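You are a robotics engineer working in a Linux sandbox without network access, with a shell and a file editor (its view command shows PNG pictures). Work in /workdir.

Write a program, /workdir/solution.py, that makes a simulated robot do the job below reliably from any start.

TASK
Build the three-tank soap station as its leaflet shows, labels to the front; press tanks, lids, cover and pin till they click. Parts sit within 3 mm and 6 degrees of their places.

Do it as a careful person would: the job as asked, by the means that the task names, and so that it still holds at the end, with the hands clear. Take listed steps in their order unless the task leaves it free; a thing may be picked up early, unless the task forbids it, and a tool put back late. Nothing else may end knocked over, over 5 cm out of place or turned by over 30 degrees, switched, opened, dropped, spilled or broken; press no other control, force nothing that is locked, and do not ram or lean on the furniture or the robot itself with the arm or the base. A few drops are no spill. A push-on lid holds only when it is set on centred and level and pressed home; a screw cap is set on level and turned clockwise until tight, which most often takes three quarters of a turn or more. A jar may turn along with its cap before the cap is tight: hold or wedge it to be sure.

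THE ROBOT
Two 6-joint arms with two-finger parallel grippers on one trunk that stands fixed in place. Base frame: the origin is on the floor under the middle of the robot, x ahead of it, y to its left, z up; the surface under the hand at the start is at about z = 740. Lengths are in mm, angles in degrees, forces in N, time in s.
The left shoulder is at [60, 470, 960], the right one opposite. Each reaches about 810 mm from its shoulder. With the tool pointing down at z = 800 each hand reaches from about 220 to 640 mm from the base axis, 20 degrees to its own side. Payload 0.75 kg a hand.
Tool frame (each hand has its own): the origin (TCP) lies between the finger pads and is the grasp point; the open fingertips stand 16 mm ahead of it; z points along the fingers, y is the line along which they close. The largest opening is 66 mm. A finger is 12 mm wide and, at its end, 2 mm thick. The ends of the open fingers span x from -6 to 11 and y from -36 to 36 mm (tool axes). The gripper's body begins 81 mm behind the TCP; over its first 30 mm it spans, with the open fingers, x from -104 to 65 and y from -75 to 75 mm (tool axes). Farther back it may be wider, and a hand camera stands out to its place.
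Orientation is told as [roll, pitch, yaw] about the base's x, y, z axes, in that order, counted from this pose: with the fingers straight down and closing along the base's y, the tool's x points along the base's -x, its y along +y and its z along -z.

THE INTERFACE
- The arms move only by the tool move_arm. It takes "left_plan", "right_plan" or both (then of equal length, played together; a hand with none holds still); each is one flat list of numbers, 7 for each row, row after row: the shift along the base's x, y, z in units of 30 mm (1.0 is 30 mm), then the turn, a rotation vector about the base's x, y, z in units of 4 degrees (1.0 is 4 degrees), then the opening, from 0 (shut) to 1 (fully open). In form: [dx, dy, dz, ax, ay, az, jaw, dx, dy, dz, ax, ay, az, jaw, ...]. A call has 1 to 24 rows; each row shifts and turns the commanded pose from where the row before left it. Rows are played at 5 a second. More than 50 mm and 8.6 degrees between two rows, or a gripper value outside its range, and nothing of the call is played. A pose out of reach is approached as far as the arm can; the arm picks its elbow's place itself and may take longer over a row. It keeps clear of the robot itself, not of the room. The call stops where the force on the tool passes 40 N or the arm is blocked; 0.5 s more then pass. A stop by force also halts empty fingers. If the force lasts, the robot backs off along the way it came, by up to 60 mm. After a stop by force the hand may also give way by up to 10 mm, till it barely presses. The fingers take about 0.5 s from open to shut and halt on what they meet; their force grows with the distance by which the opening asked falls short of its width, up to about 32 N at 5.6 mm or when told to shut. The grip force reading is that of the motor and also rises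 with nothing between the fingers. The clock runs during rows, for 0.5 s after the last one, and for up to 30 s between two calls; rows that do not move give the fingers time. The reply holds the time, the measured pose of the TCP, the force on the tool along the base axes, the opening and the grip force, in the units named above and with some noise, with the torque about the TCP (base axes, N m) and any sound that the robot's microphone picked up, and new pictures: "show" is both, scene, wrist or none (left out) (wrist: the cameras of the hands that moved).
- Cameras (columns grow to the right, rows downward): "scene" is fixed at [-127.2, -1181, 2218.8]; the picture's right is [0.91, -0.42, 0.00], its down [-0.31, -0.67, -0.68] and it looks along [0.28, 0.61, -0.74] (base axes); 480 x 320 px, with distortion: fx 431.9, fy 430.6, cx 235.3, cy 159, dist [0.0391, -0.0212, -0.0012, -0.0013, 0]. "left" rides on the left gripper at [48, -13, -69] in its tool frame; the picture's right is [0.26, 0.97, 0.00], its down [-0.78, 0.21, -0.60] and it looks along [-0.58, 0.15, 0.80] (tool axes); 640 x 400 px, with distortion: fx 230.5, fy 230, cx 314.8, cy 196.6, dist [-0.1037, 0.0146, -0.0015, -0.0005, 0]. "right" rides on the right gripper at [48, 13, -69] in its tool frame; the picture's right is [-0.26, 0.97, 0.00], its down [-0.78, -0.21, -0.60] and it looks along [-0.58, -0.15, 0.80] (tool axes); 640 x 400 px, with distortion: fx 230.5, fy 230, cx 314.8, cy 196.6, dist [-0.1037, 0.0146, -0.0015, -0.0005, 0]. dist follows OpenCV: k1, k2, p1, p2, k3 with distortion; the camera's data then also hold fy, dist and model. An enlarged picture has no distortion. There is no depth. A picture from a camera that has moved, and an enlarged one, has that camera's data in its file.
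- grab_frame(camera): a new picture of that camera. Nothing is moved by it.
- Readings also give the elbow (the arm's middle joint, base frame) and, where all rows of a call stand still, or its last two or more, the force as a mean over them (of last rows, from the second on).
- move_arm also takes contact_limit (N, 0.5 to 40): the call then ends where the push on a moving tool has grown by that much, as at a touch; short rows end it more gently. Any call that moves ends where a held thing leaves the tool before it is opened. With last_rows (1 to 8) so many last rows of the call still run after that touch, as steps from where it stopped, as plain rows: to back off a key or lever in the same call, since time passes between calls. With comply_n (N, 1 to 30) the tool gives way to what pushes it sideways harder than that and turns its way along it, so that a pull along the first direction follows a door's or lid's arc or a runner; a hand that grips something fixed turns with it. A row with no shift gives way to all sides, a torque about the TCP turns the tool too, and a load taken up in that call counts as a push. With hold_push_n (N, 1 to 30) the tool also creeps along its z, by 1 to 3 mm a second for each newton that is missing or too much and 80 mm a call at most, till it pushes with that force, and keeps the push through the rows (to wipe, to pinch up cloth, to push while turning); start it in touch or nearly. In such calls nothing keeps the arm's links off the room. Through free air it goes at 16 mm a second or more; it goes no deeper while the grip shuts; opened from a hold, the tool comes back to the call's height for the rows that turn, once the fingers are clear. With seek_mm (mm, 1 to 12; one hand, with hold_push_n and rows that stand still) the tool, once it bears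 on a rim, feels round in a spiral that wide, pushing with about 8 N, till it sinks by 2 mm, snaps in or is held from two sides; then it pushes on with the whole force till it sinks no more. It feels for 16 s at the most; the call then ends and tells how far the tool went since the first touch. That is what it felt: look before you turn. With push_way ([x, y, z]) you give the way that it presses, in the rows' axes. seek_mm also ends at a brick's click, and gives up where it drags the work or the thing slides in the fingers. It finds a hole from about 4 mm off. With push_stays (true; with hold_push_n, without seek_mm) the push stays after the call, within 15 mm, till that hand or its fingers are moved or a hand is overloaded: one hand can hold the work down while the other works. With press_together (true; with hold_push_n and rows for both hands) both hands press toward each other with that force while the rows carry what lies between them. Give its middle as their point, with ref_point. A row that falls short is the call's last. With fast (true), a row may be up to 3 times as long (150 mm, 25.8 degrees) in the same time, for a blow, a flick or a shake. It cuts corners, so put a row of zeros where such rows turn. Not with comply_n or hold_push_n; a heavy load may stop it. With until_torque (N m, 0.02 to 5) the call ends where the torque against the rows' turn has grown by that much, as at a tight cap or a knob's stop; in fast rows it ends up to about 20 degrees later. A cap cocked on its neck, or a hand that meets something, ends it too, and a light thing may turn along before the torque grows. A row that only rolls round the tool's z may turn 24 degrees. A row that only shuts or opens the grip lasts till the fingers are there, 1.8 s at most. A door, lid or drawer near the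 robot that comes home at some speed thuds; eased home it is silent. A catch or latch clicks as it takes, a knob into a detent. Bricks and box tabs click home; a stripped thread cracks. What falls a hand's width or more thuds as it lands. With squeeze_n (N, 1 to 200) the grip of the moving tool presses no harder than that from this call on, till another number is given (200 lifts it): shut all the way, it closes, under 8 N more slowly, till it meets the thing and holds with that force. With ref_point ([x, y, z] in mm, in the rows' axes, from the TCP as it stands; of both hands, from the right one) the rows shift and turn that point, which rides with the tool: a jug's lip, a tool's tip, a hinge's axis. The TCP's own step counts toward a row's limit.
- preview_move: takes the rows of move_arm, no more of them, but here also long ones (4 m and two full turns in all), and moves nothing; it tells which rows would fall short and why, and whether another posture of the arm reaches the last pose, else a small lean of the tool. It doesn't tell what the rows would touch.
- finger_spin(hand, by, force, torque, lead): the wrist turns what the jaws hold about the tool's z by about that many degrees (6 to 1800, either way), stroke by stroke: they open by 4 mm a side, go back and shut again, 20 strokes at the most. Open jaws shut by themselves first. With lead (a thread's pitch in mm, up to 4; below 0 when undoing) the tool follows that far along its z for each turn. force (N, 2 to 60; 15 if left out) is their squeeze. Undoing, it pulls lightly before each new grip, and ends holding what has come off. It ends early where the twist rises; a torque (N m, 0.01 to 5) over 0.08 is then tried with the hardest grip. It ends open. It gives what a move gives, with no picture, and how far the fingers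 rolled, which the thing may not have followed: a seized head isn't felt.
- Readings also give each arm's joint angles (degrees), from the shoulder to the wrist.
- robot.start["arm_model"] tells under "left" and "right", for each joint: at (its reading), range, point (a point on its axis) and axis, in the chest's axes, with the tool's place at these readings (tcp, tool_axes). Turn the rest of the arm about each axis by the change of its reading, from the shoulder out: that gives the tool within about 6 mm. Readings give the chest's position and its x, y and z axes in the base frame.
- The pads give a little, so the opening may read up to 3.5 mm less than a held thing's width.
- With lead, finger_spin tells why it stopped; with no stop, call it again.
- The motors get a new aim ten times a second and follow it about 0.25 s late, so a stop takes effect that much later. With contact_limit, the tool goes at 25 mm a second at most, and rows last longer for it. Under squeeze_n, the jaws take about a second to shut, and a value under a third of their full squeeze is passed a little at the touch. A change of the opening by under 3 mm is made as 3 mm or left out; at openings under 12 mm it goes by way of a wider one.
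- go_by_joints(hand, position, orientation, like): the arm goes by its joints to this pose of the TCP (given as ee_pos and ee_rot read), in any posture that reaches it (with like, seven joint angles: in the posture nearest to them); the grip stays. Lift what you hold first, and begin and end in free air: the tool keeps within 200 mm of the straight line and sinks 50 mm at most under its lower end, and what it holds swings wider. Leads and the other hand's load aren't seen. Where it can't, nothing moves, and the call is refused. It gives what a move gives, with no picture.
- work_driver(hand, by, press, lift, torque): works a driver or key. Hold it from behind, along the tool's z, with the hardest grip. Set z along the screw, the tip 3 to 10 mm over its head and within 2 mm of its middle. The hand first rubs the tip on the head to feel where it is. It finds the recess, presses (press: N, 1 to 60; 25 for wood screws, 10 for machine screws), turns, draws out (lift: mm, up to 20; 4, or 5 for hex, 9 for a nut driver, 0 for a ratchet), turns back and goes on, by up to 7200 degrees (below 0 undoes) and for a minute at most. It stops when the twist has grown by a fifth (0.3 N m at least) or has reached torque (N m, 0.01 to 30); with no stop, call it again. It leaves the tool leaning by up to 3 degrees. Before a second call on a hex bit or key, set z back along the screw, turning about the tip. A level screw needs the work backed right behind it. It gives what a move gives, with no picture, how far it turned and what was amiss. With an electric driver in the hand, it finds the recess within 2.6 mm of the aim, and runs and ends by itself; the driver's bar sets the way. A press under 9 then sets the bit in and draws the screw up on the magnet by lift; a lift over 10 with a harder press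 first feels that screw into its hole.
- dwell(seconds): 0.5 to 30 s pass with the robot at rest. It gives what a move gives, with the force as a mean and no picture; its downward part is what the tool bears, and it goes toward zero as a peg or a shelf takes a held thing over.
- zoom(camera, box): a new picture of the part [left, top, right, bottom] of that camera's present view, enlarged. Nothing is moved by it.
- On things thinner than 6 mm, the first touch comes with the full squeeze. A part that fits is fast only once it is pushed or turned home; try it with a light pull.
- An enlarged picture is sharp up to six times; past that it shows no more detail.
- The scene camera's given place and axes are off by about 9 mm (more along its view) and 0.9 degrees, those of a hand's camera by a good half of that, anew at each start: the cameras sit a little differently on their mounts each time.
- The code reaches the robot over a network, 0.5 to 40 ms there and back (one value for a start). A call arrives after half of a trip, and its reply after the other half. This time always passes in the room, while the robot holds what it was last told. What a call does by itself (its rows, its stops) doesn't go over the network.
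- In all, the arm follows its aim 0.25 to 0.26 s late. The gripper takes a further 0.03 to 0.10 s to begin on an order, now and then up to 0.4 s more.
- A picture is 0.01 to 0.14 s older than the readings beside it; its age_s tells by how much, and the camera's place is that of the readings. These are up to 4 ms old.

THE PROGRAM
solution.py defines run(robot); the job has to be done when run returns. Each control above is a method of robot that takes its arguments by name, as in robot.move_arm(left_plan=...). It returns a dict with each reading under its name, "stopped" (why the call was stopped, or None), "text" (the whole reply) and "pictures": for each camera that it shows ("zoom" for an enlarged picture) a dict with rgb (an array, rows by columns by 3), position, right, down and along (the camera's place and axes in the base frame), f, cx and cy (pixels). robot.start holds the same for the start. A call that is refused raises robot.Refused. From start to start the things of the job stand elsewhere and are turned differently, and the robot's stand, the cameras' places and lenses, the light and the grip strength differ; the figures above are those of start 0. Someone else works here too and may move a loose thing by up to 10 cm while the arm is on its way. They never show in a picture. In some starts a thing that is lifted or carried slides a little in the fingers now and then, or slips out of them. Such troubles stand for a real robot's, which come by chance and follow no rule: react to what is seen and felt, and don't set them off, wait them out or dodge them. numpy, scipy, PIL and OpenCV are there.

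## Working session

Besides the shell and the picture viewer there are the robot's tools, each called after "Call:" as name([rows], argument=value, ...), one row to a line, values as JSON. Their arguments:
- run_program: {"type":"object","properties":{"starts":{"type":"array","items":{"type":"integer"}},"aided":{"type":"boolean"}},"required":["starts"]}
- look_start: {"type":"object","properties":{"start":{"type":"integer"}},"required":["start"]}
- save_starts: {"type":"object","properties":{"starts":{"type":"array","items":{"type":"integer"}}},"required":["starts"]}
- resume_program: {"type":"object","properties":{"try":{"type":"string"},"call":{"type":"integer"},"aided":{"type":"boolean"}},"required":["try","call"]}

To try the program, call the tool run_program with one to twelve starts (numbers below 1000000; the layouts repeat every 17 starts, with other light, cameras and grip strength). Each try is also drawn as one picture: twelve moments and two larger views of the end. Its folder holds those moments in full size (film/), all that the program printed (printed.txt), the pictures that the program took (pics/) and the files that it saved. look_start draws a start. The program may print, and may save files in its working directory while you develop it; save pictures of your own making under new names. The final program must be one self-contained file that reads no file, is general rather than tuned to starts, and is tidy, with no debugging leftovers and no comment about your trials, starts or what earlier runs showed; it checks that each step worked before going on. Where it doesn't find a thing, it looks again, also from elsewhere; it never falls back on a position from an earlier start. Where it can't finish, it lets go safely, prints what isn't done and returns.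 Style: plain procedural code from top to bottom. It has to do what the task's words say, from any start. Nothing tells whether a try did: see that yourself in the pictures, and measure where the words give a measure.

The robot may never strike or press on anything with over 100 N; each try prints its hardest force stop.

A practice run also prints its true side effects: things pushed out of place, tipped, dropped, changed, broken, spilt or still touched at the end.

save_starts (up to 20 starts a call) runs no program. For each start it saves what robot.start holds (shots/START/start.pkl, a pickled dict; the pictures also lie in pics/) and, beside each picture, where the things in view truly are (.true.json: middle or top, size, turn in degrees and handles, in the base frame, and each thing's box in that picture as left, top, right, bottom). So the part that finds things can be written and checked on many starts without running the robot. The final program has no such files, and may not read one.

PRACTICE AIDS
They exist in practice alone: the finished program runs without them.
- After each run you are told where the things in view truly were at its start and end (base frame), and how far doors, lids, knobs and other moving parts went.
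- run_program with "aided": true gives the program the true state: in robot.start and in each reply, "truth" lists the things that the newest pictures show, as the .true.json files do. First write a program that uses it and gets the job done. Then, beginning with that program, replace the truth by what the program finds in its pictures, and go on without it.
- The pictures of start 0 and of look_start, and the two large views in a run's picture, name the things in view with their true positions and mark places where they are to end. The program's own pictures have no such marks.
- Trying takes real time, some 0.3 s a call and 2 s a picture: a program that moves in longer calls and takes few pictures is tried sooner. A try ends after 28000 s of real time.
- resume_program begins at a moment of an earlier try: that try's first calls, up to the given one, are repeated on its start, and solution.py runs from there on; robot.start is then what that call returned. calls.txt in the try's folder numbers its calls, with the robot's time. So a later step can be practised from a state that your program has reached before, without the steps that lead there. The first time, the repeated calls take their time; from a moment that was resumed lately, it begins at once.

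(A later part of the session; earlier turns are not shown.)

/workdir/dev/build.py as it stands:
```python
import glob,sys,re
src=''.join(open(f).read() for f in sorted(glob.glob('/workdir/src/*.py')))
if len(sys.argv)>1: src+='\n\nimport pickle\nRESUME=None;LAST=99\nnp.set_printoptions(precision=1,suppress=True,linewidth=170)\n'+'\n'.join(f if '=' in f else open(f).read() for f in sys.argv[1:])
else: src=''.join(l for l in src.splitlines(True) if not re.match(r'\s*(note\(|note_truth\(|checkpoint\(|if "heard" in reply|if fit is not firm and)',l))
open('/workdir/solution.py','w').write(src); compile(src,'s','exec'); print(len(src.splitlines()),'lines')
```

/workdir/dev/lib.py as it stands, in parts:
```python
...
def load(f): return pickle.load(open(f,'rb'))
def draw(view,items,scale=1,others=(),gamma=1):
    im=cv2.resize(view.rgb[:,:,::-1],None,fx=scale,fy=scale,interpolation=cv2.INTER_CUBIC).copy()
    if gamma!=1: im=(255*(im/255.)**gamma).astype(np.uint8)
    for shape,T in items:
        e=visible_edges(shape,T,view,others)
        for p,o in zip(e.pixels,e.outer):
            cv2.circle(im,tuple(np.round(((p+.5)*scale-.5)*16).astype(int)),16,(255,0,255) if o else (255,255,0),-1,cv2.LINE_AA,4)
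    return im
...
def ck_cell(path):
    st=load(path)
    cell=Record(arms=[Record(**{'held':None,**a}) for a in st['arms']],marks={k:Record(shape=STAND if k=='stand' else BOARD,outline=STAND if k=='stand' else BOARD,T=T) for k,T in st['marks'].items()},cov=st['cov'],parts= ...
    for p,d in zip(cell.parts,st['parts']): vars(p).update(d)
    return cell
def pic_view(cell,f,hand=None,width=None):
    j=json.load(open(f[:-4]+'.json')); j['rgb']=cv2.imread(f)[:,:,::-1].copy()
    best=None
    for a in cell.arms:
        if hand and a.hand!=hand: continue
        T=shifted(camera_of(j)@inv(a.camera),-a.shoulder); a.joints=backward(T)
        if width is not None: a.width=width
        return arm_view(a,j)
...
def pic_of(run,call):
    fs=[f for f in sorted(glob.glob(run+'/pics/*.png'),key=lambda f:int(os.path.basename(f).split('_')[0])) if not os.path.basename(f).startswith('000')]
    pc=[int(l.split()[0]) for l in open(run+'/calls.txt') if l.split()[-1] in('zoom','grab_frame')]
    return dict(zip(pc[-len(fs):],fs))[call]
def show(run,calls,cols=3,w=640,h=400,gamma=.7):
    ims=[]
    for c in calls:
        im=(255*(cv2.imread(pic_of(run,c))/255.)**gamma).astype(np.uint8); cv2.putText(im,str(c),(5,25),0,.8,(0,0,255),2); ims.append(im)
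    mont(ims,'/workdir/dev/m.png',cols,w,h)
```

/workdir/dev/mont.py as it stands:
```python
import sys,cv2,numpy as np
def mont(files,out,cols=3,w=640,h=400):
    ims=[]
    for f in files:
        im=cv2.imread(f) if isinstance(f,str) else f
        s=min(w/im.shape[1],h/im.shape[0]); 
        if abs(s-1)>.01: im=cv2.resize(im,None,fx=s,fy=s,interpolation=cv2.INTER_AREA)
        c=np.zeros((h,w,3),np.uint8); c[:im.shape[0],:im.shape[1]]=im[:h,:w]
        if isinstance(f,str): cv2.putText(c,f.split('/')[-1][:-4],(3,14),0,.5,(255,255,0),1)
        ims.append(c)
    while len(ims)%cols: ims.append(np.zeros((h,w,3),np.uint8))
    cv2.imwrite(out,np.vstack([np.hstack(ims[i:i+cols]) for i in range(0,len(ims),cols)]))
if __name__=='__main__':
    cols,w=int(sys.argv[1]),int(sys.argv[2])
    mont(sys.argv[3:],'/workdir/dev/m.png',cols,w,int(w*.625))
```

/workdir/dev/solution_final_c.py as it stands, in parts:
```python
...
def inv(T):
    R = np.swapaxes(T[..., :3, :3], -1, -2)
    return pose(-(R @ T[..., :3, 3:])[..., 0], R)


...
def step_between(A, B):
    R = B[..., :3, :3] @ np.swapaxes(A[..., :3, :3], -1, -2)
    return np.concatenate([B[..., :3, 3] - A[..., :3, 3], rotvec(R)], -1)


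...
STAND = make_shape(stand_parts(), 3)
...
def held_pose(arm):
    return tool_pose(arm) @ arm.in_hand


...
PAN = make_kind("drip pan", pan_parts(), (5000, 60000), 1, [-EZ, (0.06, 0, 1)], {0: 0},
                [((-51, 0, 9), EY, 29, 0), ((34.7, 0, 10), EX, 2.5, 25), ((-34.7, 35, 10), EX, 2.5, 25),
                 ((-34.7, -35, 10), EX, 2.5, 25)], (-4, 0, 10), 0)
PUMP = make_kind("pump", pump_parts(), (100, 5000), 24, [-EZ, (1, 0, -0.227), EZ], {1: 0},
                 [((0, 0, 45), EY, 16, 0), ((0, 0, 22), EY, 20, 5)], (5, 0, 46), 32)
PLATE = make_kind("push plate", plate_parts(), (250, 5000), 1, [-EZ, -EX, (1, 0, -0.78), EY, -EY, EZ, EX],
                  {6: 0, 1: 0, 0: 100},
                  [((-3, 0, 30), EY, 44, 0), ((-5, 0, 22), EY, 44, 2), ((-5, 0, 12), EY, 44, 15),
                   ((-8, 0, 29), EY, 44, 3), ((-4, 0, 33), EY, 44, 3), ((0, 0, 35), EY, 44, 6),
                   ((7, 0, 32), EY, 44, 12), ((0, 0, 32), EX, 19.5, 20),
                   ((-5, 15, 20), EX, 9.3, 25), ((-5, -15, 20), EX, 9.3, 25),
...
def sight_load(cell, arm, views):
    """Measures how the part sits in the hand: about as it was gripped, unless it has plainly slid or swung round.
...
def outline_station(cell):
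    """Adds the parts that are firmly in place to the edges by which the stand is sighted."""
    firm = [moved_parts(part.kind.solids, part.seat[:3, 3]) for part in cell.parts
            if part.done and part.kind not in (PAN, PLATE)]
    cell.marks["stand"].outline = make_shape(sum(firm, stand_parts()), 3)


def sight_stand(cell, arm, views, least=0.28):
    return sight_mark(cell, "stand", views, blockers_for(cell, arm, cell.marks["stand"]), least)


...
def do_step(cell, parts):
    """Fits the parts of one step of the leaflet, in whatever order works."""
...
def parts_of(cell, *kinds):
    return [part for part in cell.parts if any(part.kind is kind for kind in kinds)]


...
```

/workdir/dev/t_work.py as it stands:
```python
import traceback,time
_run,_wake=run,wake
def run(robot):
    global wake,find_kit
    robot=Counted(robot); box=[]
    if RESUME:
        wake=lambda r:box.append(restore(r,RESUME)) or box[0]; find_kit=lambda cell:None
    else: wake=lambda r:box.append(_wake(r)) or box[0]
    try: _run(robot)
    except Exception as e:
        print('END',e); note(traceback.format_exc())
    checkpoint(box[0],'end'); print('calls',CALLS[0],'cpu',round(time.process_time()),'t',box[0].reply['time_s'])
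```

Call:
run_program(starts=[81,82,83,84,85,86])

```text
start 81: the program ran to its end; ended at 1508 s after 955 calls; force stops 2, the hardest at 41 N; side effects: none; picture: runs/050_start81/film.png
truly, at the start (base frame, mm): drip pan middle [509.0, 290.0, 758.0], turned -90.0 degrees; pump unit middle [295.0, 355.0, 778.0], turned -90.0 degrees; green push plate middle [460.0, 156.0, 768.0], turned -37.0 degrees; pump unit middle [332.0, 286.0, 776.0], turned 91.0 degrees; orange push plate middle [432.0, 335.0, 768.0], turned 95.0 degrees; pump unit middle [295.0, 205.0, 778.0], turned -90.0 degrees; blue push plate middle [415.0, 220.0, 768.0], turned 109.0 degrees; soap tank middle [552.0, -404.0, 773.0], turned -141.0 degrees; soap lid middle [409.0, -313.0, 758.0], turned 156.0 degrees; lotion tank middle [540.0, -190.0, 799.0], turned -90.0 degrees; lotion lid middle [462.0, -390.0, 758.0], turned 105.0 degrees; gel tank middle [540.0, -280.0, 799.0], turned -90.0 degrees; gel lid middle [433.0, -164.0, 758.0], turned -10.0 degrees; top cover middle [315.0, -280.0, 772.0], turned -90.0 degrees; lock pin middle [346.0, 179.0, 756.0], turned -46.0 degrees; tank stand middle [445.0, 0.0, 850.0], turned -90.0 degrees
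truly, at the end (base frame, mm): drip pan middle [429.0, 0.0, 768.0], turned -90.0 degrees; green push plate middle [413.0, 59.0, 818.0], turned -90.0 degrees; orange push plate middle [413.0, 0.0, 818.0], turned -90.0 degrees; blue push plate middle [413.0, -61.0, 818.0], turned -90.0 degrees; soap tank middle [450.0, 60.0, 881.0], turned -90.0 degrees; soap lid middle [450.0, 60.0, 933.0], turned 90.0 degrees; lotion tank middle [450.0, 0.0, 881.0], turned -90.0 degrees; lotion lid middle [450.0, 0.0, 933.0], turned -90.0 degrees; gel tank middle [450.0, -60.0, 881.0], turned -90.0 degrees; gel lid middle [450.0, -60.0, 933.0], turned 90.0 degrees; top cover middle [450.0, 0.0, 956.0], turned 90.0 degrees; lock pin middle [450.0, 0.0, 981.0], turned 91.0 degrees
the left arm stopped: stopped in row 2 (left hand): the force on the tool passed its limit at 41 N (the readings are from after the stop); the commanded pose is now the measured one
the right arm stopped: stopped in row 2 (right hand): the force on the tool passed its limit at 40 N (the readings are from after the stop); the commanded pose is now the measured one
The soap station is built.

start 82: the program ran to its end; ended at 1419 s after 796 calls; force stops 0; side effects: none; picture: runs/050_start82/film.png
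truly, at the start (base frame, mm): drip pan middle [559.0, 240.0, 758.0], turned -90.0 degrees; pump unit middle [384.0, 281.0, 776.0], turned -169.0 degrees; green push plate middle [445.0, 99.0, 770.0], turned 112.0 degrees; pump unit middle [345.0, 230.0, 778.0], turned -90.0 degrees; orange push plate middle [433.0, 310.0, 772.0], turned -90.0 degrees; pump unit middle [408.0, 172.0, 776.0], turned -47.0 degrees; blue push plate middle [433.0, 230.0, 772.0], turned -90.0 degrees; soap tank middle [598.0, -463.0, 773.0], turned 71.0 degrees; soap lid middle [475.0, -330.0, 758.0], turned -90.0 degrees; lotion tank middle [590.0, -240.0, 799.0], turned -90.0 degrees; lotion lid middle [484.0, -415.0, 758.0], turned -33.0 degrees; gel tank middle [590.0, -330.0, 799.0], turned -90.0 degrees; gel lid middle [403.0, -116.0, 758.0], turned 80.0 degrees; top cover middle [365.0, -330.0, 772.0], turned -90.0 degrees; lock pin middle [357.0, 61.0, 756.0], turned 68.0 degrees; tank stand middle [495.0, -50.0, 850.0], turned -90.0 degrees
truly, at the end (base frame, mm): drip pan middle [468.0, -52.0, 768.0], turned -89.0 degrees; pump unit middle [501.0, -111.0, 822.0], turned 83.0 degrees; green push plate middle [464.0, 9.0, 818.0], turned -90.0 degrees; pump unit middle [501.0, -50.0, 822.0], turned 20.0 degrees; orange push plate middle [468.0, -44.0, 778.0], turned -83.0 degrees; pump unit middle [501.0, 9.0, 822.0], turned -74.0 degrees; blue push plate middle [464.0, -111.0, 818.0], turned -90.0 degrees; soap tank middle [598.0, -463.0, 773.0], turned 71.0 degrees; soap lid middle [475.0, -330.0, 758.0], turned -90.0 degrees; lotion tank middle [590.0, -240.0, 799.0], turned -90.0 degrees; lotion lid middle [484.0, -415.0, 758.0], turned -33.0 degrees; gel tank middle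 [590.0, -330.0, 799.0], turned -90.0 degrees; gel lid middle [399.0, -116.0, 758.0], turned 85.0 degrees; top cover middle [365.0, -330.0, 772.0], turned -90.0 degrees; lock pin middle [358.0, 61.0, 756.0], turned 68.0 degrees
the orange push plate does not sit in its place
the orange push plate is not where it seemed to be
the orange push plate does not lie as it did
the orange push plate is not found
the orange push plate is not found
the orange push plate could not be fitted
Not fitted: orange push plate, lotion tank, soap tank, gel tank, lotion lid, soap lid, gel lid, top cover, lock pin

start 83: the program ran to its end; ended at 1750 s after 1132 calls; force stops 2, the hardest at 41 N; side effects: none; picture: runs/050_start83/film.png
truly, at the start (base frame, mm): drip pan middle [609.0, 190.0, 758.0], turned -90.0 degrees; pump unit middle [444.0, 225.0, 763.0], turned -40.0 degrees; green push plate middle [453.0, -21.0, 768.0], turned 105.0 degrees; pump unit middle [395.0, 180.0, 778.0], turned -90.0 degrees; orange push plate middle [483.0, 260.0, 772.0], turned -90.0 degrees; pump unit middle [395.0, 105.0, 778.0], turned -90.0 degrees; blue push plate middle [414.0, 339.0, 763.0], turned 122.0 degrees; soap tank middle [640.0, -470.0, 799.0], turned -90.0 degrees; soap lid middle [525.0, -380.0, 758.0], turned -90.0 degrees; lotion tank middle [640.0, -290.0, 799.0], turned -90.0 degrees; lotion lid middle [568.0, -458.0, 758.0], turned -168.0 degrees; gel tank middle [640.0, -380.0, 799.0], turned -90.0 degrees; gel lid middle [480.0, -247.0, 758.0], turned -2.0 degrees; top cover middle [415.0, -380.0, 772.0], turned -90.0 degrees; lock pin middle [410.0, -137.0, 756.0], turned 129.0 degrees; tank stand middle [545.0, -100.0, 850.0], turned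 -90.0 degrees
truly, at the end (base frame, mm): drip pan middle [530.0, -100.0, 768.0], turned -90.0 degrees; green push plate middle [513.0, -39.0, 818.0], turned -90.0 degrees; pump unit middle [550.0, -40.0, 822.0], turned -119.0 degrees; orange push plate middle [513.0, -99.0, 818.0], turned -90.0 degrees; blue push plate middle [513.0, -159.0, 818.0], turned -90.0 degrees; soap tank middle [550.0, -40.0, 881.0], turned -90.0 degrees; soap lid middle [550.0, -40.0, 933.0], turned -90.0 degrees; lotion tank middle [550.0, -100.0, 881.0], turned -90.0 degrees; lotion lid middle [550.0, -100.0, 933.0], turned -89.0 degrees; gel tank middle [550.0, -160.0, 881.0], turned -90.0 degrees; gel lid middle [550.0, -160.0, 933.0], turned 90.0 degrees; top cover middle [550.0, -100.0, 956.0], turned -90.0 degrees; lock pin middle [550.0, -100.0, 981.0], turned 90.0 degrees
something has been moved
the right arm stopped: stopped in row 2 (right hand): the force on the tool passed its limit at 40 N (the readings are from after the stop); the commanded pose is now the measured one
the right arm stopped: stopped in row 2 (right hand): the force on the tool passed its limit at 41 N (the readings are from after the stop); the commanded pose is now the measured one
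The soap station is built.

start 84: the program ran to its end; ended at 1696 s after 1096 calls; force stops 0; side effects: none; picture: runs/050_start84/film.png
truly, at the start (base frame, mm): drip pan middle [559.0, 240.0, 758.0], turned -90.0 degrees; pump unit middle [382.0, 295.0, 776.0], turned 163.0 degrees; green push plate middle [437.0, 108.0, 771.0], turned 89.0 degrees; pump unit middle [345.0, 230.0, 778.0], turned -90.0 degrees; orange push plate middle [433.0, 310.0, 772.0], turned -90.0 degrees; pump unit middle [382.0, 362.0, 776.0], turned 16.0 degrees; blue push plate middle [678.0, 178.0, 750.0], turned -80.0 degrees; soap tank middle [590.0, -420.0, 799.0], turned -90.0 degrees; soap lid middle [475.0, -330.0, 758.0], turned -90.0 degrees; lotion tank middle [590.0, -240.0, 799.0], turned -90.0 degrees; lotion lid middle [485.0, -425.0, 758.0], turned -70.0 degrees; gel tank middle [590.0, -330.0, 799.0], turned -90.0 degrees; gel lid middle [516.0, -232.0, 758.0], turned 8.0 degrees; top cover middle [365.0, -330.0, 772.0], turned -90.0 degrees; lock pin middle [292.0, -241.0, 746.0], turned 178.0 degrees; tank stand middle [495.0, -50.0, 850.0], turned -90.0 degrees
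truly, at the end (base frame, mm): drip pan middle [480.0, -49.0, 768.0], turned -90.0 degrees; green push plate middle [463.0, 10.0, 818.0], turned -90.0 degrees; pump unit middle [500.0, -50.0, 822.0], turned 15.0 degrees; orange push plate middle [463.0, -50.0, 818.0], turned -90.0 degrees; blue push plate middle [463.0, -110.0, 818.0], turned -90.0 degrees; soap tank middle [500.0, 10.0, 881.0], turned -90.0 degrees; soap lid middle [500.0, 10.0, 933.0], turned -90.0 degrees; lotion tank middle [500.0, -50.0, 881.0], turned -90.0 degrees; lotion lid middle [500.0, -50.0, 933.0], turned 90.0 degrees; gel tank middle [500.0, -110.0, 881.0], turned -90.0 degrees; gel lid middle [500.0, -110.0, 933.0], turned -90.0 degrees; top cover middle [500.0, -50.0, 956.0], turned 90.0 degrees; lock pin middle [500.0, -50.0, 981.0], turned 89.0 degrees
the right arm stopped: stopped in row 1 (right hand): the held thing left the tool; the commanded pose is now the measured one
something has been moved
The soap station is built.

start 85: the program ran to its end; ended at 1489 s after 1024 calls; force stops 0; side effects: none; picture: runs/050_start85/film.png
truly, at the start (base frame, mm): drip pan middle [532.0, 196.0, 758.0], turned -83.0 degrees; pump unit middle [295.0, 305.0, 778.0], turned -90.0 degrees; green push plate middle [383.0, 103.0, 771.0], turned 71.0 degrees; pump unit middle [343.0, 286.0, 776.0], turned -89.0 degrees; orange push plate middle [383.0, 310.0, 772.0], turned -90.0 degrees; pump unit middle [329.0, 155.0, 776.0], turned -94.0 degrees; blue push plate middle [418.0, 220.0, 768.0], turned 157.0 degrees; soap tank middle [530.0, -469.0, 774.0], turned 152.0 degrees; soap lid middle [425.0, -330.0, 758.0], turned -90.0 degrees; lotion tank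 middle [540.0, -240.0, 799.0], turned -90.0 degrees; lotion lid middle [408.0, -415.0, 758.0], turned 35.0 degrees; gel tank middle [540.0, -330.0, 799.0], turned -90.0 degrees; gel lid middle [340.0, -178.0, 758.0], turned 74.0 degrees; top cover middle [315.0, -330.0, 772.0], turned -90.0 degrees; lock pin middle [399.0, -226.0, 756.0], turned 41.0 degrees; tank stand middle [445.0, -50.0, 850.0], turned -90.0 degrees
truly, at the end (base frame, mm): drip pan middle [430.0, -51.0, 768.0], turned -90.0 degrees; green push plate middle [414.0, 10.0, 818.0], turned -90.0 degrees; orange push plate middle [414.0, -51.0, 818.0], turned -90.0 degrees; blue push plate middle [414.0, -111.0, 818.0], turned -90.0 degrees; soap tank middle [451.0, 10.0, 881.0], turned -90.0 degrees; soap lid middle [451.0, 10.0, 933.0], turned -90.0 degrees; lotion tank middle [451.0, -50.0, 881.0], turned -90.0 degrees; lotion lid middle [451.0, -50.0, 933.0], turned -90.0 degrees; gel tank middle [451.0, -110.0, 881.0], turned -90.0 degrees; gel lid middle [451.0, -110.0, 933.0], turned 90.0 degrees; top cover middle [451.0, -50.0, 956.0], turned 90.0 degrees; lock pin middle [451.0, -50.0, 981.0], turned 89.0 degrees
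The soap station is built.

start 86: the program ran to its end; ended at 1526 s after 1016 calls; force stops 0; side effects: none; picture: runs/050_start86/film.png
truly, at the start (base frame, mm): drip pan middle [559.0, 240.0, 758.0], turned -90.0 degrees; pump unit middle [401.0, 326.0, 776.0], turned -14.0 degrees; green push plate middle [416.0, 68.0, 768.0], turned -16.0 degrees; pump unit middle [345.0, 230.0, 778.0], turned -90.0 degrees; orange push plate middle [469.0, 291.0, 768.0], turned 148.0 degrees; pump unit middle [380.0, 143.0, 776.0], turned 62.0 degrees; blue push plate middle [461.0, 203.0, 768.0], turned 77.0 degrees; soap tank middle [590.0, -420.0, 799.0], turned -90.0 degrees; soap lid middle [475.0, -330.0, 758.0], turned -90.0 degrees; lotion tank middle [590.0, -240.0, 799.0], turned -90.0 degrees; lotion lid middle [475.0, -420.0, 758.0], turned -90.0 degrees; gel tank middle [590.0, -330.0, 799.0], turned -90.0 degrees; gel lid middle [519.0, -224.0, 758.0], turned 39.0 degrees; top cover middle [365.0, -330.0, 772.0], turned -90.0 degrees; lock pin middle [296.0, -366.0, 748.0], turned 30.0 degrees; tank stand middle [495.0, -50.0, 850.0], turned -90.0 degrees
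truly, at the end (base frame, mm): drip pan middle [480.0, -48.0, 768.0], turned -90.0 degrees; green push plate middle [463.0, 11.0, 818.0], turned -90.0 degrees; orange push plate middle [463.0, -49.0, 818.0], turned -90.0 degrees; blue push plate middle [463.0, -109.0, 818.0], turned -90.0 degrees; soap tank middle [500.0, 10.0, 881.0], turned -90.0 degrees; soap lid middle [500.0, 10.0, 933.0], turned -90.0 degrees; lotion tank middle [500.0, -50.0, 881.0], turned -90.0 degrees; lotion lid middle [500.0, -50.0, 933.0], turned -90.0 degrees; gel tank middle [500.0, -110.0, 881.0], turned -90.0 degrees; gel lid middle [500.0, -110.0, 933.0], turned 90.0 degrees; top cover middle [500.0, -50.0, 956.0], turned 90.0 degrees; lock pin middle [500.0, -50.0, 981.0], turned 89.0 degrees
the blue push plate does not lie as it did
The soap station is built.
```

```bash
cd /workdir; python3 - <<'EOF'
exec(open('/workdir/dev/lib.py').read())
run='/workdir/runs/050_start82'
pc=[(int(l.split()[0]),l.split()[1],l.split()[-1]) for l in open(run+'/calls.txt') if l.split()[-1] in('zoom','grab_frame')]
print(len(pc)); print(' '.join('%d%s'%(c,os.path.basename(pic_of(run,c)).split('_')[1][0]) for c,t,k in pc))
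cs=[c for c,t,k in pc if 330<c<640 and k=='zoom']
show(run,cs[:42],7,270,170)
EOF
```

```text
199
5r 8r 9z 12r 15r 19r 20z 23r 27r 31l 32z 35l 38l 42l 43z 46l 51l 54z 58z 63l 64z 72z 77l 90l 91z 99z 104l 105z 107l 108z 126l 127z 130z 134z 139l 140z 149z 152l 153z 155l 156z 173l 174z 177z 182z 186l 187z 195z 200l 201z 203l 204z 218l 219z 223z 226z 231l 232z 241z 244l 245z 247l 248z 265l 266z 270z 274z 279l 280z 288z 293l 305l 306z 313z 318l 319z 322l 323z 345l 346z 350z 353z 358l 359z 369z 374l 375z 377l 378z 427l 428z 431l 432z 435l 436z 439z 443z 450l 451z 457z 461l 478r 479z 487z 492r 493z 495r 496z 511r 512z 515z 518z 521z 524z 528r 531r 535r 538z 541z 544z 547z 550z 554r 555z 559r 562r 566r 569z 572z 575z 578z 582r 595r 598r 602r 605r 606z 609r 612r 616r 617z 620r 624r 629l 630z 633l 636l 640l 641z 644l 649l 654r 655z 658r 661r 665r 666z 669r 673r 677l 678z 681l 684l 688l 689z 692l 697l 702r 703z 706r 709r 713r 714z 717r 721r 725l 726z 729l 732l 736l 737z 740l 745l 750r 751z 754r 757r 761r 762z 765r 769r 773l 774z 777l 780l 784l 785z 788l 793l
```

View /workdir/dev/m.png

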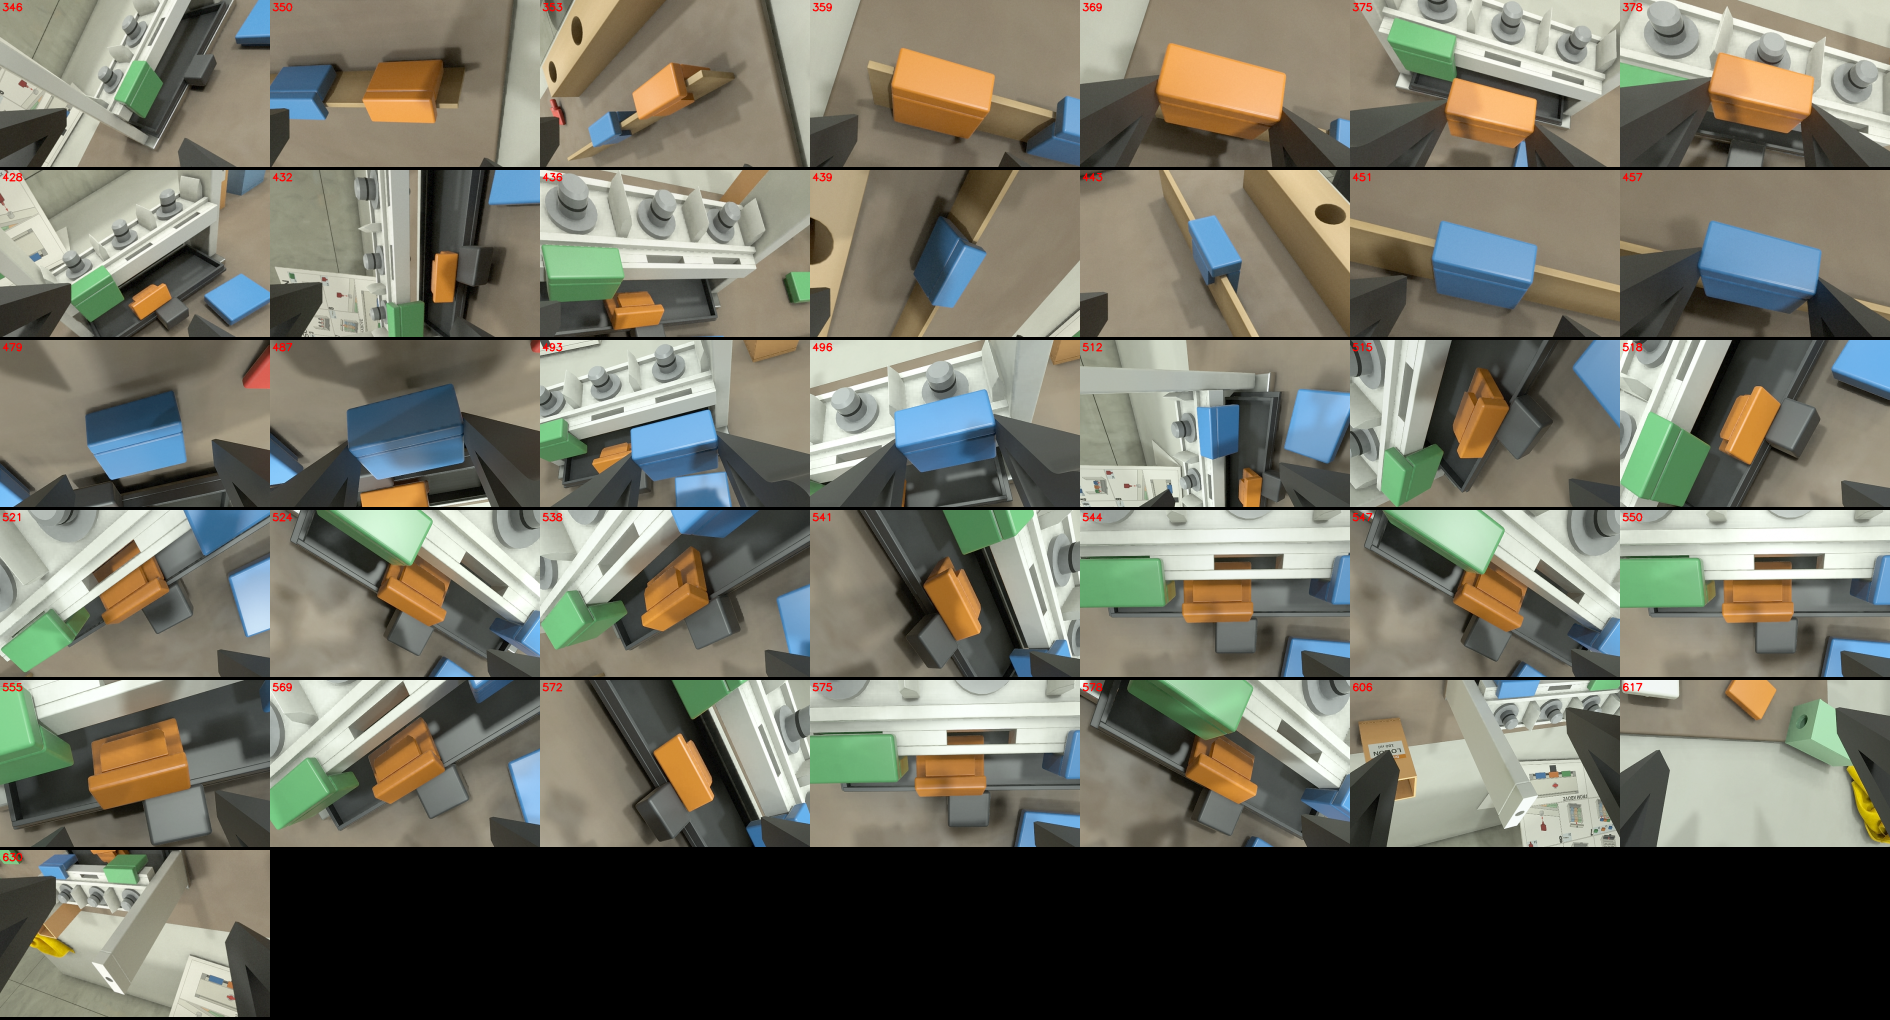

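```bash
cd /workdir; cat > dev/t_plates.py <<'EOF'
def build_station(cell):
    for kind in (PAN, PUMP, PLATE):
        do_step(cell, parts_of(cell, kind))
EOF
python3 dev/build.py dev/dbg.py dev/t_plates.py dev/t_work.py; sed -n 372,430p runs/050_start82/calls.txt | tr '\n' ';'; python3 - <<'EOF'
exec(open('/workdir/dev/lib.py').read())
show('/workdir/runs/050_start82',[369,374,375,377,378,428],3,640,400)
EOF
```

```text
2669 lines
372 642.2 s move_arm;373 643.7 s move_arm;374 643.7 s grab_frame;375 643.7 s zoom;376 646.6 s move_arm;377 646.6 s grab_frame;378 646.6 s zoom;379 648.6 s move_arm;380 649.7 s move_arm;381 650.8 s move_arm;382 652.0 s move_arm;383 653.7 s move_arm;384 655.4 s move_arm;385 656.5 s move_arm;386 657.7 s move_arm;387 659.4 s move_arm;388 661.1 s move_arm;389 662.3 s move_arm;390 663.4 s move_arm;391 665.3 s move_arm;392 667.0 s move_arm;393 668.2 s move_arm;394 669.9 s move_arm;395 671.4 s move_arm;396 672.6 s move_arm;397 674.1 s move_arm;398 675.6 s move_arm;399 676.7 s move_arm;400 678.3 s move_arm;401 679.8 s move_arm;402 680.9 s move_arm;403 682.5 s move_arm;404 684.0 s move_arm;405 685.1 s move_arm;406 686.2 s move_arm;407 688.0 s move_arm;408 689.5 s move_arm;409 690.6 s move_arm;410 692.2 s move_arm;411 693.7 s move_arm;412 694.8 s move_arm;413 695.7 s move_arm;414 696.7 s move_arm;415 697.7 s move_arm;416 698.6 s move_arm;417 699.8 s move_arm;418 701.0 s move_arm;419 703.1 s move_arm;420 703.9 s move_arm;421 705.0 s move_arm;422 706.2 s move_arm;423 708.3 s move_arm;424 711.7 s move_arm;425 713.0 s move_arm;426 714.2 s move_arm;427 714.2 s grab_frame;428 714.2 s zoom;429 717.7 s move_arm;430 719.0 s move_arm;
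```

View /workdir/dev/m.png

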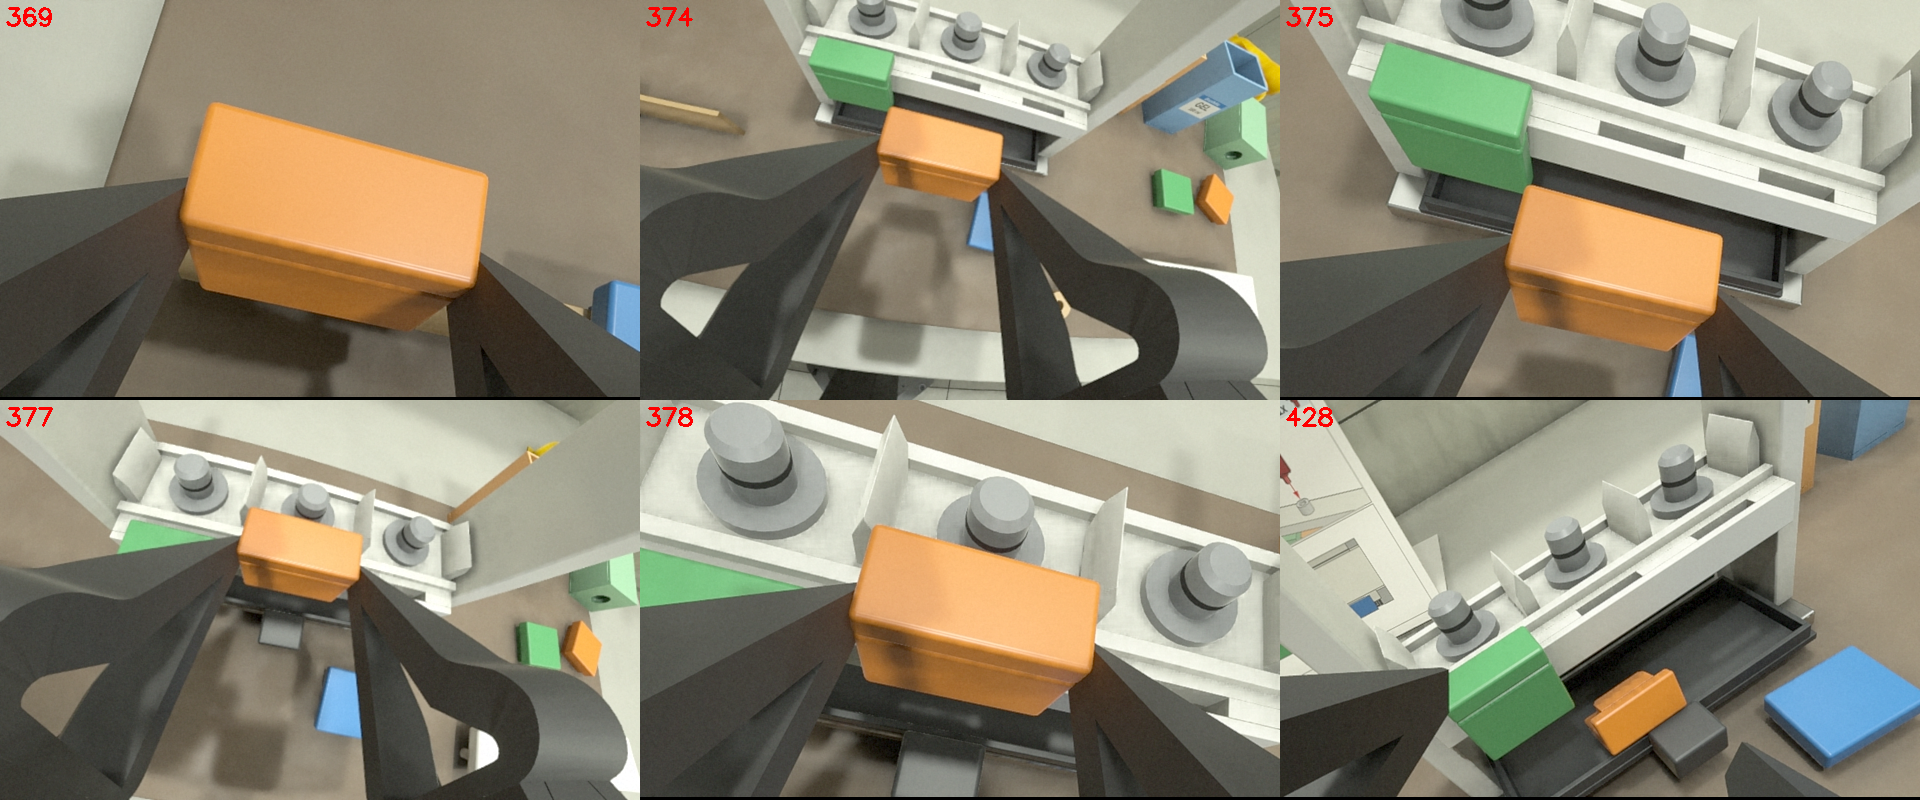

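Call:
run_program(starts=[82], aided=true)

```text
start 82: the program ran to its end; ended at 827 s after 476 calls; force stops 0; side effects: none; picture: runs/051_start82/film.png
truly, at the start (base frame, mm): drip pan middle [559.0, 240.0, 758.0], turned -90.0 degrees; pump unit middle [384.0, 281.0, 776.0], turned -169.0 degrees; green push plate middle [445.0, 99.0, 770.0], turned 112.0 degrees; pump unit middle [345.0, 230.0, 778.0], turned -90.0 degrees; orange push plate middle [433.0, 310.0, 772.0], turned -90.0 degrees; pump unit middle [408.0, 172.0, 776.0], turned -47.0 degrees; blue push plate middle [433.0, 230.0, 772.0], turned -90.0 degrees; soap tank middle [598.0, -463.0, 773.0], turned 71.0 degrees; soap lid middle [475.0, -330.0, 758.0], turned -90.0 degrees; lotion tank middle [590.0, -240.0, 799.0], turned -90.0 degrees; lotion lid middle [484.0, -415.0, 758.0], turned -33.0 degrees; gel tank middle [590.0, -330.0, 799.0], turned -90.0 degrees; gel lid middle [403.0, -116.0, 758.0], turned 80.0 degrees; top cover middle [365.0, -330.0, 772.0], turned -90.0 degrees; lock pin middle [357.0, 61.0, 756.0], turned 68.0 degrees; tank stand middle [495.0, -50.0, 850.0], turned -90.0 degrees
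truly, at the end (base frame, mm): drip pan middle [479.0, -49.0, 768.0], turned -90.0 degrees; pump unit middle [500.0, -110.0, 822.0], turned 81.0 degrees; green push plate middle [463.0, 11.0, 818.0], turned -90.0 degrees; pump unit middle [500.0, -50.0, 822.0], turned 21.0 degrees; orange push plate middle [463.0, -50.0, 818.0], turned -90.0 degrees; pump unit middle [500.0, 9.0, 822.0], turned -73.0 degrees; blue push plate middle [463.0, -110.0, 818.0], turned -90.0 degrees; soap tank middle [598.0, -463.0, 773.0], turned 71.0 degrees; soap lid middle [475.0, -330.0, 758.0], turned -90.0 degrees; lotion tank middle [590.0, -240.0, 799.0], turned -90.0 degrees; lotion lid middle [484.0, -415.0, 758.0], turned -33.0 degrees; gel tank middle [590.0, -330.0, 799.0], turned -90.0 degrees; gel lid middle [398.0, -113.0, 758.0], turned 84.0 degrees; top cover middle [365.0, -330.0, 772.0], turned -90.0 degrees; lock pin middle [357.0, 61.0, 756.0], turned 68.0 degrees
Not fitted: lotion tank, soap tank, gel tank, lotion lid, soap lid, gel lid, top cover, lock pin
calls 476 cpu 136 t 826.7
```

```bash
cd /workdir; awk '/CHECKPOINT orange push plate/{f=1} /CHECKPOINT blue/{f=0} f' runs/051_start82/log.txt | grep -v "  lag\|  drive" | cut -c1-200; grep -n "def plate_parts" -A14 src/20_shapes.py; grep -n "def stand_parts" -A26 src/20_shapes.py;  grep -n "def pan_parts" -A10 src/20_shapes.py
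```

```text
352 CHECKPOINT orange push plate
359 inspect orange push plate 2 0.53 134 134 44 2
359 plan orange push plate [('left', np.float64(44.0), 130, 0)]
364 stand left 0.57 51 [-2.4 -0.5 -1.4  0.1  0.1  0. ] [0.6 0.5 0.6 0.1 0.1 0.1]
364 board left 0.59 243 [-1.7 -0.7 -1.   0.1  0.  -0.1] [0.8 0.6 0.7 0.1 0.1 0.1]
365 take orange push plate 0.62 161 [ 0.1  0.8 -0.6 -0.1 -1.   0.2]
365   truth orange push plate [-2.  -0.5 -0.8] tilt 1.0 2 yaw 0.3 off [-3.1  1.6  0. ]
370 at grip [-0.5  0.3  0.8 -0.2 -0.2  0.1]
371 width 43.2 44.0
372 push 1.0 [ 0.1 -1.6  0.4  0.2 -0.2 -0.6] [ 2.4 -2.4 -4.7] 43.2
374 load orange push plate 0.53 161 [1.  0.2 0.8 0.  0.2 0. ] 0.53 [1.  0.1 0.9 0.4 0.2 0.2] 
374   truth orange push plate [-1.8 -0.3 -1.2] tilt 0.8 1 yaw 0.6 off [-3.1  1.6  0. ]
380 stand left 0.58 1845 [-0.6 -0.5 -0.4 -0.1 -0.   0.1] [0.6 0.7 0.6 0.1 0.1 0.2]
380 load orange push plate 0.59 322 [ 1.4  0.1  0.6 -0.1  0.6  0.1] 0.59 [ 1.4  0.1  0.6 -0.   0.7  0.1] 
380   truth orange push plate [-0.4 -1.  -0.4] tilt 0.6 1 yaw 0.5 off [-3.3  1.5  0. ]
383 stand left 0.41 1536 [ 0.5 -0.2 -0.1 -0.  -0.   0. ] [0.4 0.5 0.5 0.1 0.1 0.1]
383 load orange push plate 0.55 322 [1.2 0.  0.5 0.1 0.4 0.2] 0.56 [ 1.3 -0.   0.5  0.3  0.5  0.3] 
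383   truth orange push plate [-0.2 -0.2 -0.2] tilt 0.2 0 yaw 0.6 off [-3.2  1.4  0. ]
385 above [ 0.2 -0.4  0.3  0.   0.  -0.1]
386 push 1.5 [-0.2 -0.   2.6 -0.2 -0.3  0.2] [ 0.8 -2.9  1.8] 43.2
387 push 1.0 [-0.4  0.5 -0.4 -0.1 -0.   0.1] [-0.7  1.   4. ] 43.2
388 push 2.0 [-0.9  0.7 -0.4 -0.   0.3  0.2] [ 1.6 -2.9  1. ] 43.2
397 stand left 0.48 1799 [ 0.9  0.5  0.5 -0.  -0.1 -0. ] [1.1 1.1 0.6 0.1 0.1 0.4]
397 seat orange push plate 0.53 396 130 [ 2.  -0.9 -0.8 -1.  -2.8 -1.2] [-1.1  0.4  0.8]
397   truth orange push plate [-0.3 -0.3  0. ] tilt 3.0 2 yaw -0.9 off [-2.6  1.9  0. ]
47:def plate_parts():
48-    section = ((15, 28), (15, 15.8), (13, 12.9))
49-    tongue = solid([(x, y * side, z) for y, z in section for side in (-1, 1) for x in (4.7, 9.6)])
50-    return [box(-9.8, -0.5, -22, 22, 0, 28, 1.2), box(-9.8, 9.7, -22, 22, 28, 36, 1.2), tongue]
51-
52-
53-def tank_parts():
54-    label = [(-23, y, z) for y, z in ((-20, 41), (20, 41), (20, 69), (-20, 69))]
55-    return [box(-23, 23, -26, 26, 0, 4), *walls(23, 26, 2.3, 4, 98), outline(label, -EX),
56-            outline(circle(0, 0, 0, 8.2), -EZ), outline(circle(0, 0, 4, 8.2))]
57-
58-
59-def lid_parts():
60-    return [box(-23, 23, -26, 26, 6.3, 17, 1.4), box(-20, 20, -23, 23, 0, 6.3, 1.0)]
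61-
10:def stand_parts():
11-    parts = [box(-40, 40, -108, 108, 0, 10, 0.8), box(32, 40, -93, 93, 10, 20, 0.5),
12-             box(-32, 32, -94, 94, 62, 78), box(-18, -13, -94, 94, 78, 81.8), box(23, 28, -94, 94, 78, 81.8)]
13-    for side in (-1, 1):
14-        parts += [box(-21.5, 31.5, 94 * side, 108 * side, 10, 200, 0.3), outline(circle(5, 101 * side, 200, 4.45))]
15-    for y in (-60, 0, 60):
16-        parts += [outline(circle(5, y, 78, 10.4)), outline(rectangle(-28, -22, y - 15.6, y + 15.6, 78))]
17-    for y in (-90, -30, 30, 90):
18-        section = ((-3.4, 78), (3.4, 78), (-3.4, 90), (3.4, 90), (0, 98))
19-        parts.append(solid([(x, y + dy, z) for x in (-10, 20) for dy, z in section]))
20-    return parts
21-
22-
23-def board_parts():
24-    """The board round the stand's first place, with the holders that the parts come in."""
25-    parts = [box(-184, 133.5, -418.5, 418.5, -10, 0, 1.5), box(-168, -132, 180, 380, 0, 34, 0.5),
26-             box(-62, -58, 165, 395, 0, 32), lathe(-155, -125, (11.5, 0), (11.5, 14.5))]
27-    parts += [box(-155, -105, y - 4.5, y + 4.5, 0, 18) for y in (-340, -220)]
28-    return parts + [outline(circle(-150, y, 34, 10.4)) for y in RACK_HOLES]
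29-
30-
31-def walls(x, y, thickness, z0, z1):
32-    return [box(-x, thickness - x, -y, y, z0, z1), box(x - thickness, x, -y, y, z0, z1),
33-            box(-x, x, -y, thickness - y, z0, z1), box(-x, x, y - thickness, y, z0, z1)]
34-
35-
36-def pan_parts():
36:def pan_parts():
37-    rim = ((-36, 92.5), (31, 92.5), (36, 87.5))
38-    floor = solid([(x, y * side, z) for x, y in rim for side in (-1, 1) for z in (0, 4)])
39-    return [floor, box(-61.3, -36, -14.5, 14.5, 0, 16, 1.0), *walls(36, 89.3, 2.5, 4, 12)]
40-
41-
42-def pump_parts():
43-    return [lathe(0, 0, (3, 0), (3, 8)), lathe(0, 0, (8, 8), (10, 10), (10, 32)), lathe(0, 0, (15, 32), (15, 35.7)),
44-            lathe(0, 0, (8, 35.7), (8, 50), (6, 52)), lathe(0, 0, (8.1, 41.5), (8.1, 44))]
45-
46-
```

```bash
cd /workdir; ls runs/051_start82/*.pkl | tr '\n' ' '; cat > /tmp/t.py <<'EOF'
exec(open('/workdir/dev/lib.py').read())
run='/workdir/runs/050_start82'
cks=sorted(glob.glob('/workdir/runs/051_start82/ck_*.pkl'))
after=ck_cell([c for c in cks if int(c[-8:-4])>352][0]); G=after.arms[0].gripped; print(G, after.arms[0].in_hand)
cell=ck_cell('/workdir/runs/051_start82/ck_0352.pkl'); outline_station(cell); arm=cell.arms[0]; part=cell.parts[4]; print(part.name)
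arm.held,arm.grip_width,arm.gripped,arm.in_hand=part,44,G,G
ims=[]
for cs in ((369,),(374,375),(377,378)):
    views=[pic_view(cell,pic_of(run,c),'left',43.2) for c in cs]
    if len(cs)>1: S=sight_stand(cell,arm,views,0.22)
    print(sight_load(cell,arm,views))
    if len(cs)>1:
        print('plate in stand',step_between(part.seat,inv(S)@held_pose(arm)))
        ims.append(draw(views[-1],[(part.shape,held_pose(arm)),(STAND,S)],gamma=.7,scale=1.5))
mont(ims,'/workdir/dev/m.png',2,960,600)
for r in ('050','051'):
    for c in ((369,375,378) if r=='050' else (374,380,383)):
        j=json.load(open(pic_of('/workdir/runs/%s_start82'%r,c)[:-4]+'.json')); print(r,c,np.array(j['position']),np.array(j['along']))
EOF
python3 /tmp/t.py
```

```text
runs/051_start82/ck_0051.pkl runs/051_start82/ck_0126.pkl runs/051_start82/ck_0173.pkl runs/051_start82/ck_0223.pkl runs/051_start82/ck_0272.pkl runs/051_start82/ck_0352.pkl runs/051_start82/ck_0397.pkl runs/051_start82/ck_0476.pkl [[  0.64   0.     0.77 -14.4 ]
 [  0.    -1.     0.     0.  ]
 [  0.77   0.    -0.64  35.95]
 [  0.     0.     0.     1.  ]] [[  0.65   0.     0.76 -13.16]
 [  0.    -1.     0.     0.04]
 [  0.76  -0.    -0.65  36.49]
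 [  0.     0.     0.     1.  ]]
orange push plate
load orange push plate 0.53 161 [ 0.23  0.2   0.71  0.03  0.35 -0.09] 0.53 [ 0.19  0.21  0.81  0.27  0.4  -0.12] 
True
stand left 0.56 1921 [ 0.1  -0.43 -0.17 -0.19 -0.05  0.12] [0.61 0.58 0.53 0.1  0.09 0.14]
load orange push plate 0.64 322 [-0.68  0.32 -0.68 -0.17 -1.55 -0.16] 0.64 [-0.79  0.38 -0.67 -0.26 -1.83 -0.24] 
True
plate in stand [-57.87   2.65  33.81   0.37   1.5   -0.  ]
stand left 0.43 1583 [ 0.27 -0.4  -0.26 -0.03 -0.01 -0.03] [0.44 0.47 0.49 0.09 0.08 0.1 ]
load orange push plate 0.56 322 [-0.89  0.1  -0.78  0.14 -1.89  0.01] 0.55 [-1.02  0.04 -0.76  0.41 -2.23  0.08] 
True
plate in stand [ 1.32  2.02 28.58  0.36 -0.2   0.44]
050 369 [380.8 309.9 892.3] [ 0.23 -0.14 -0.96]
050 375 [354.7 -49.1 955.4] [ 0.26 -0.15 -0.95]
050 378 [410.2 -50.3 948.9] [ 0.3  -0.15 -0.94]
051 374 [380.3 309.4 890.7] [ 0.22 -0.15 -0.96]
051 380 [352.1 -49.7 953.3] [ 0.26 -0.16 -0.95]
051 383 [410.8 -49.3 945.2] [ 0.26 -0.16 -0.95]
```

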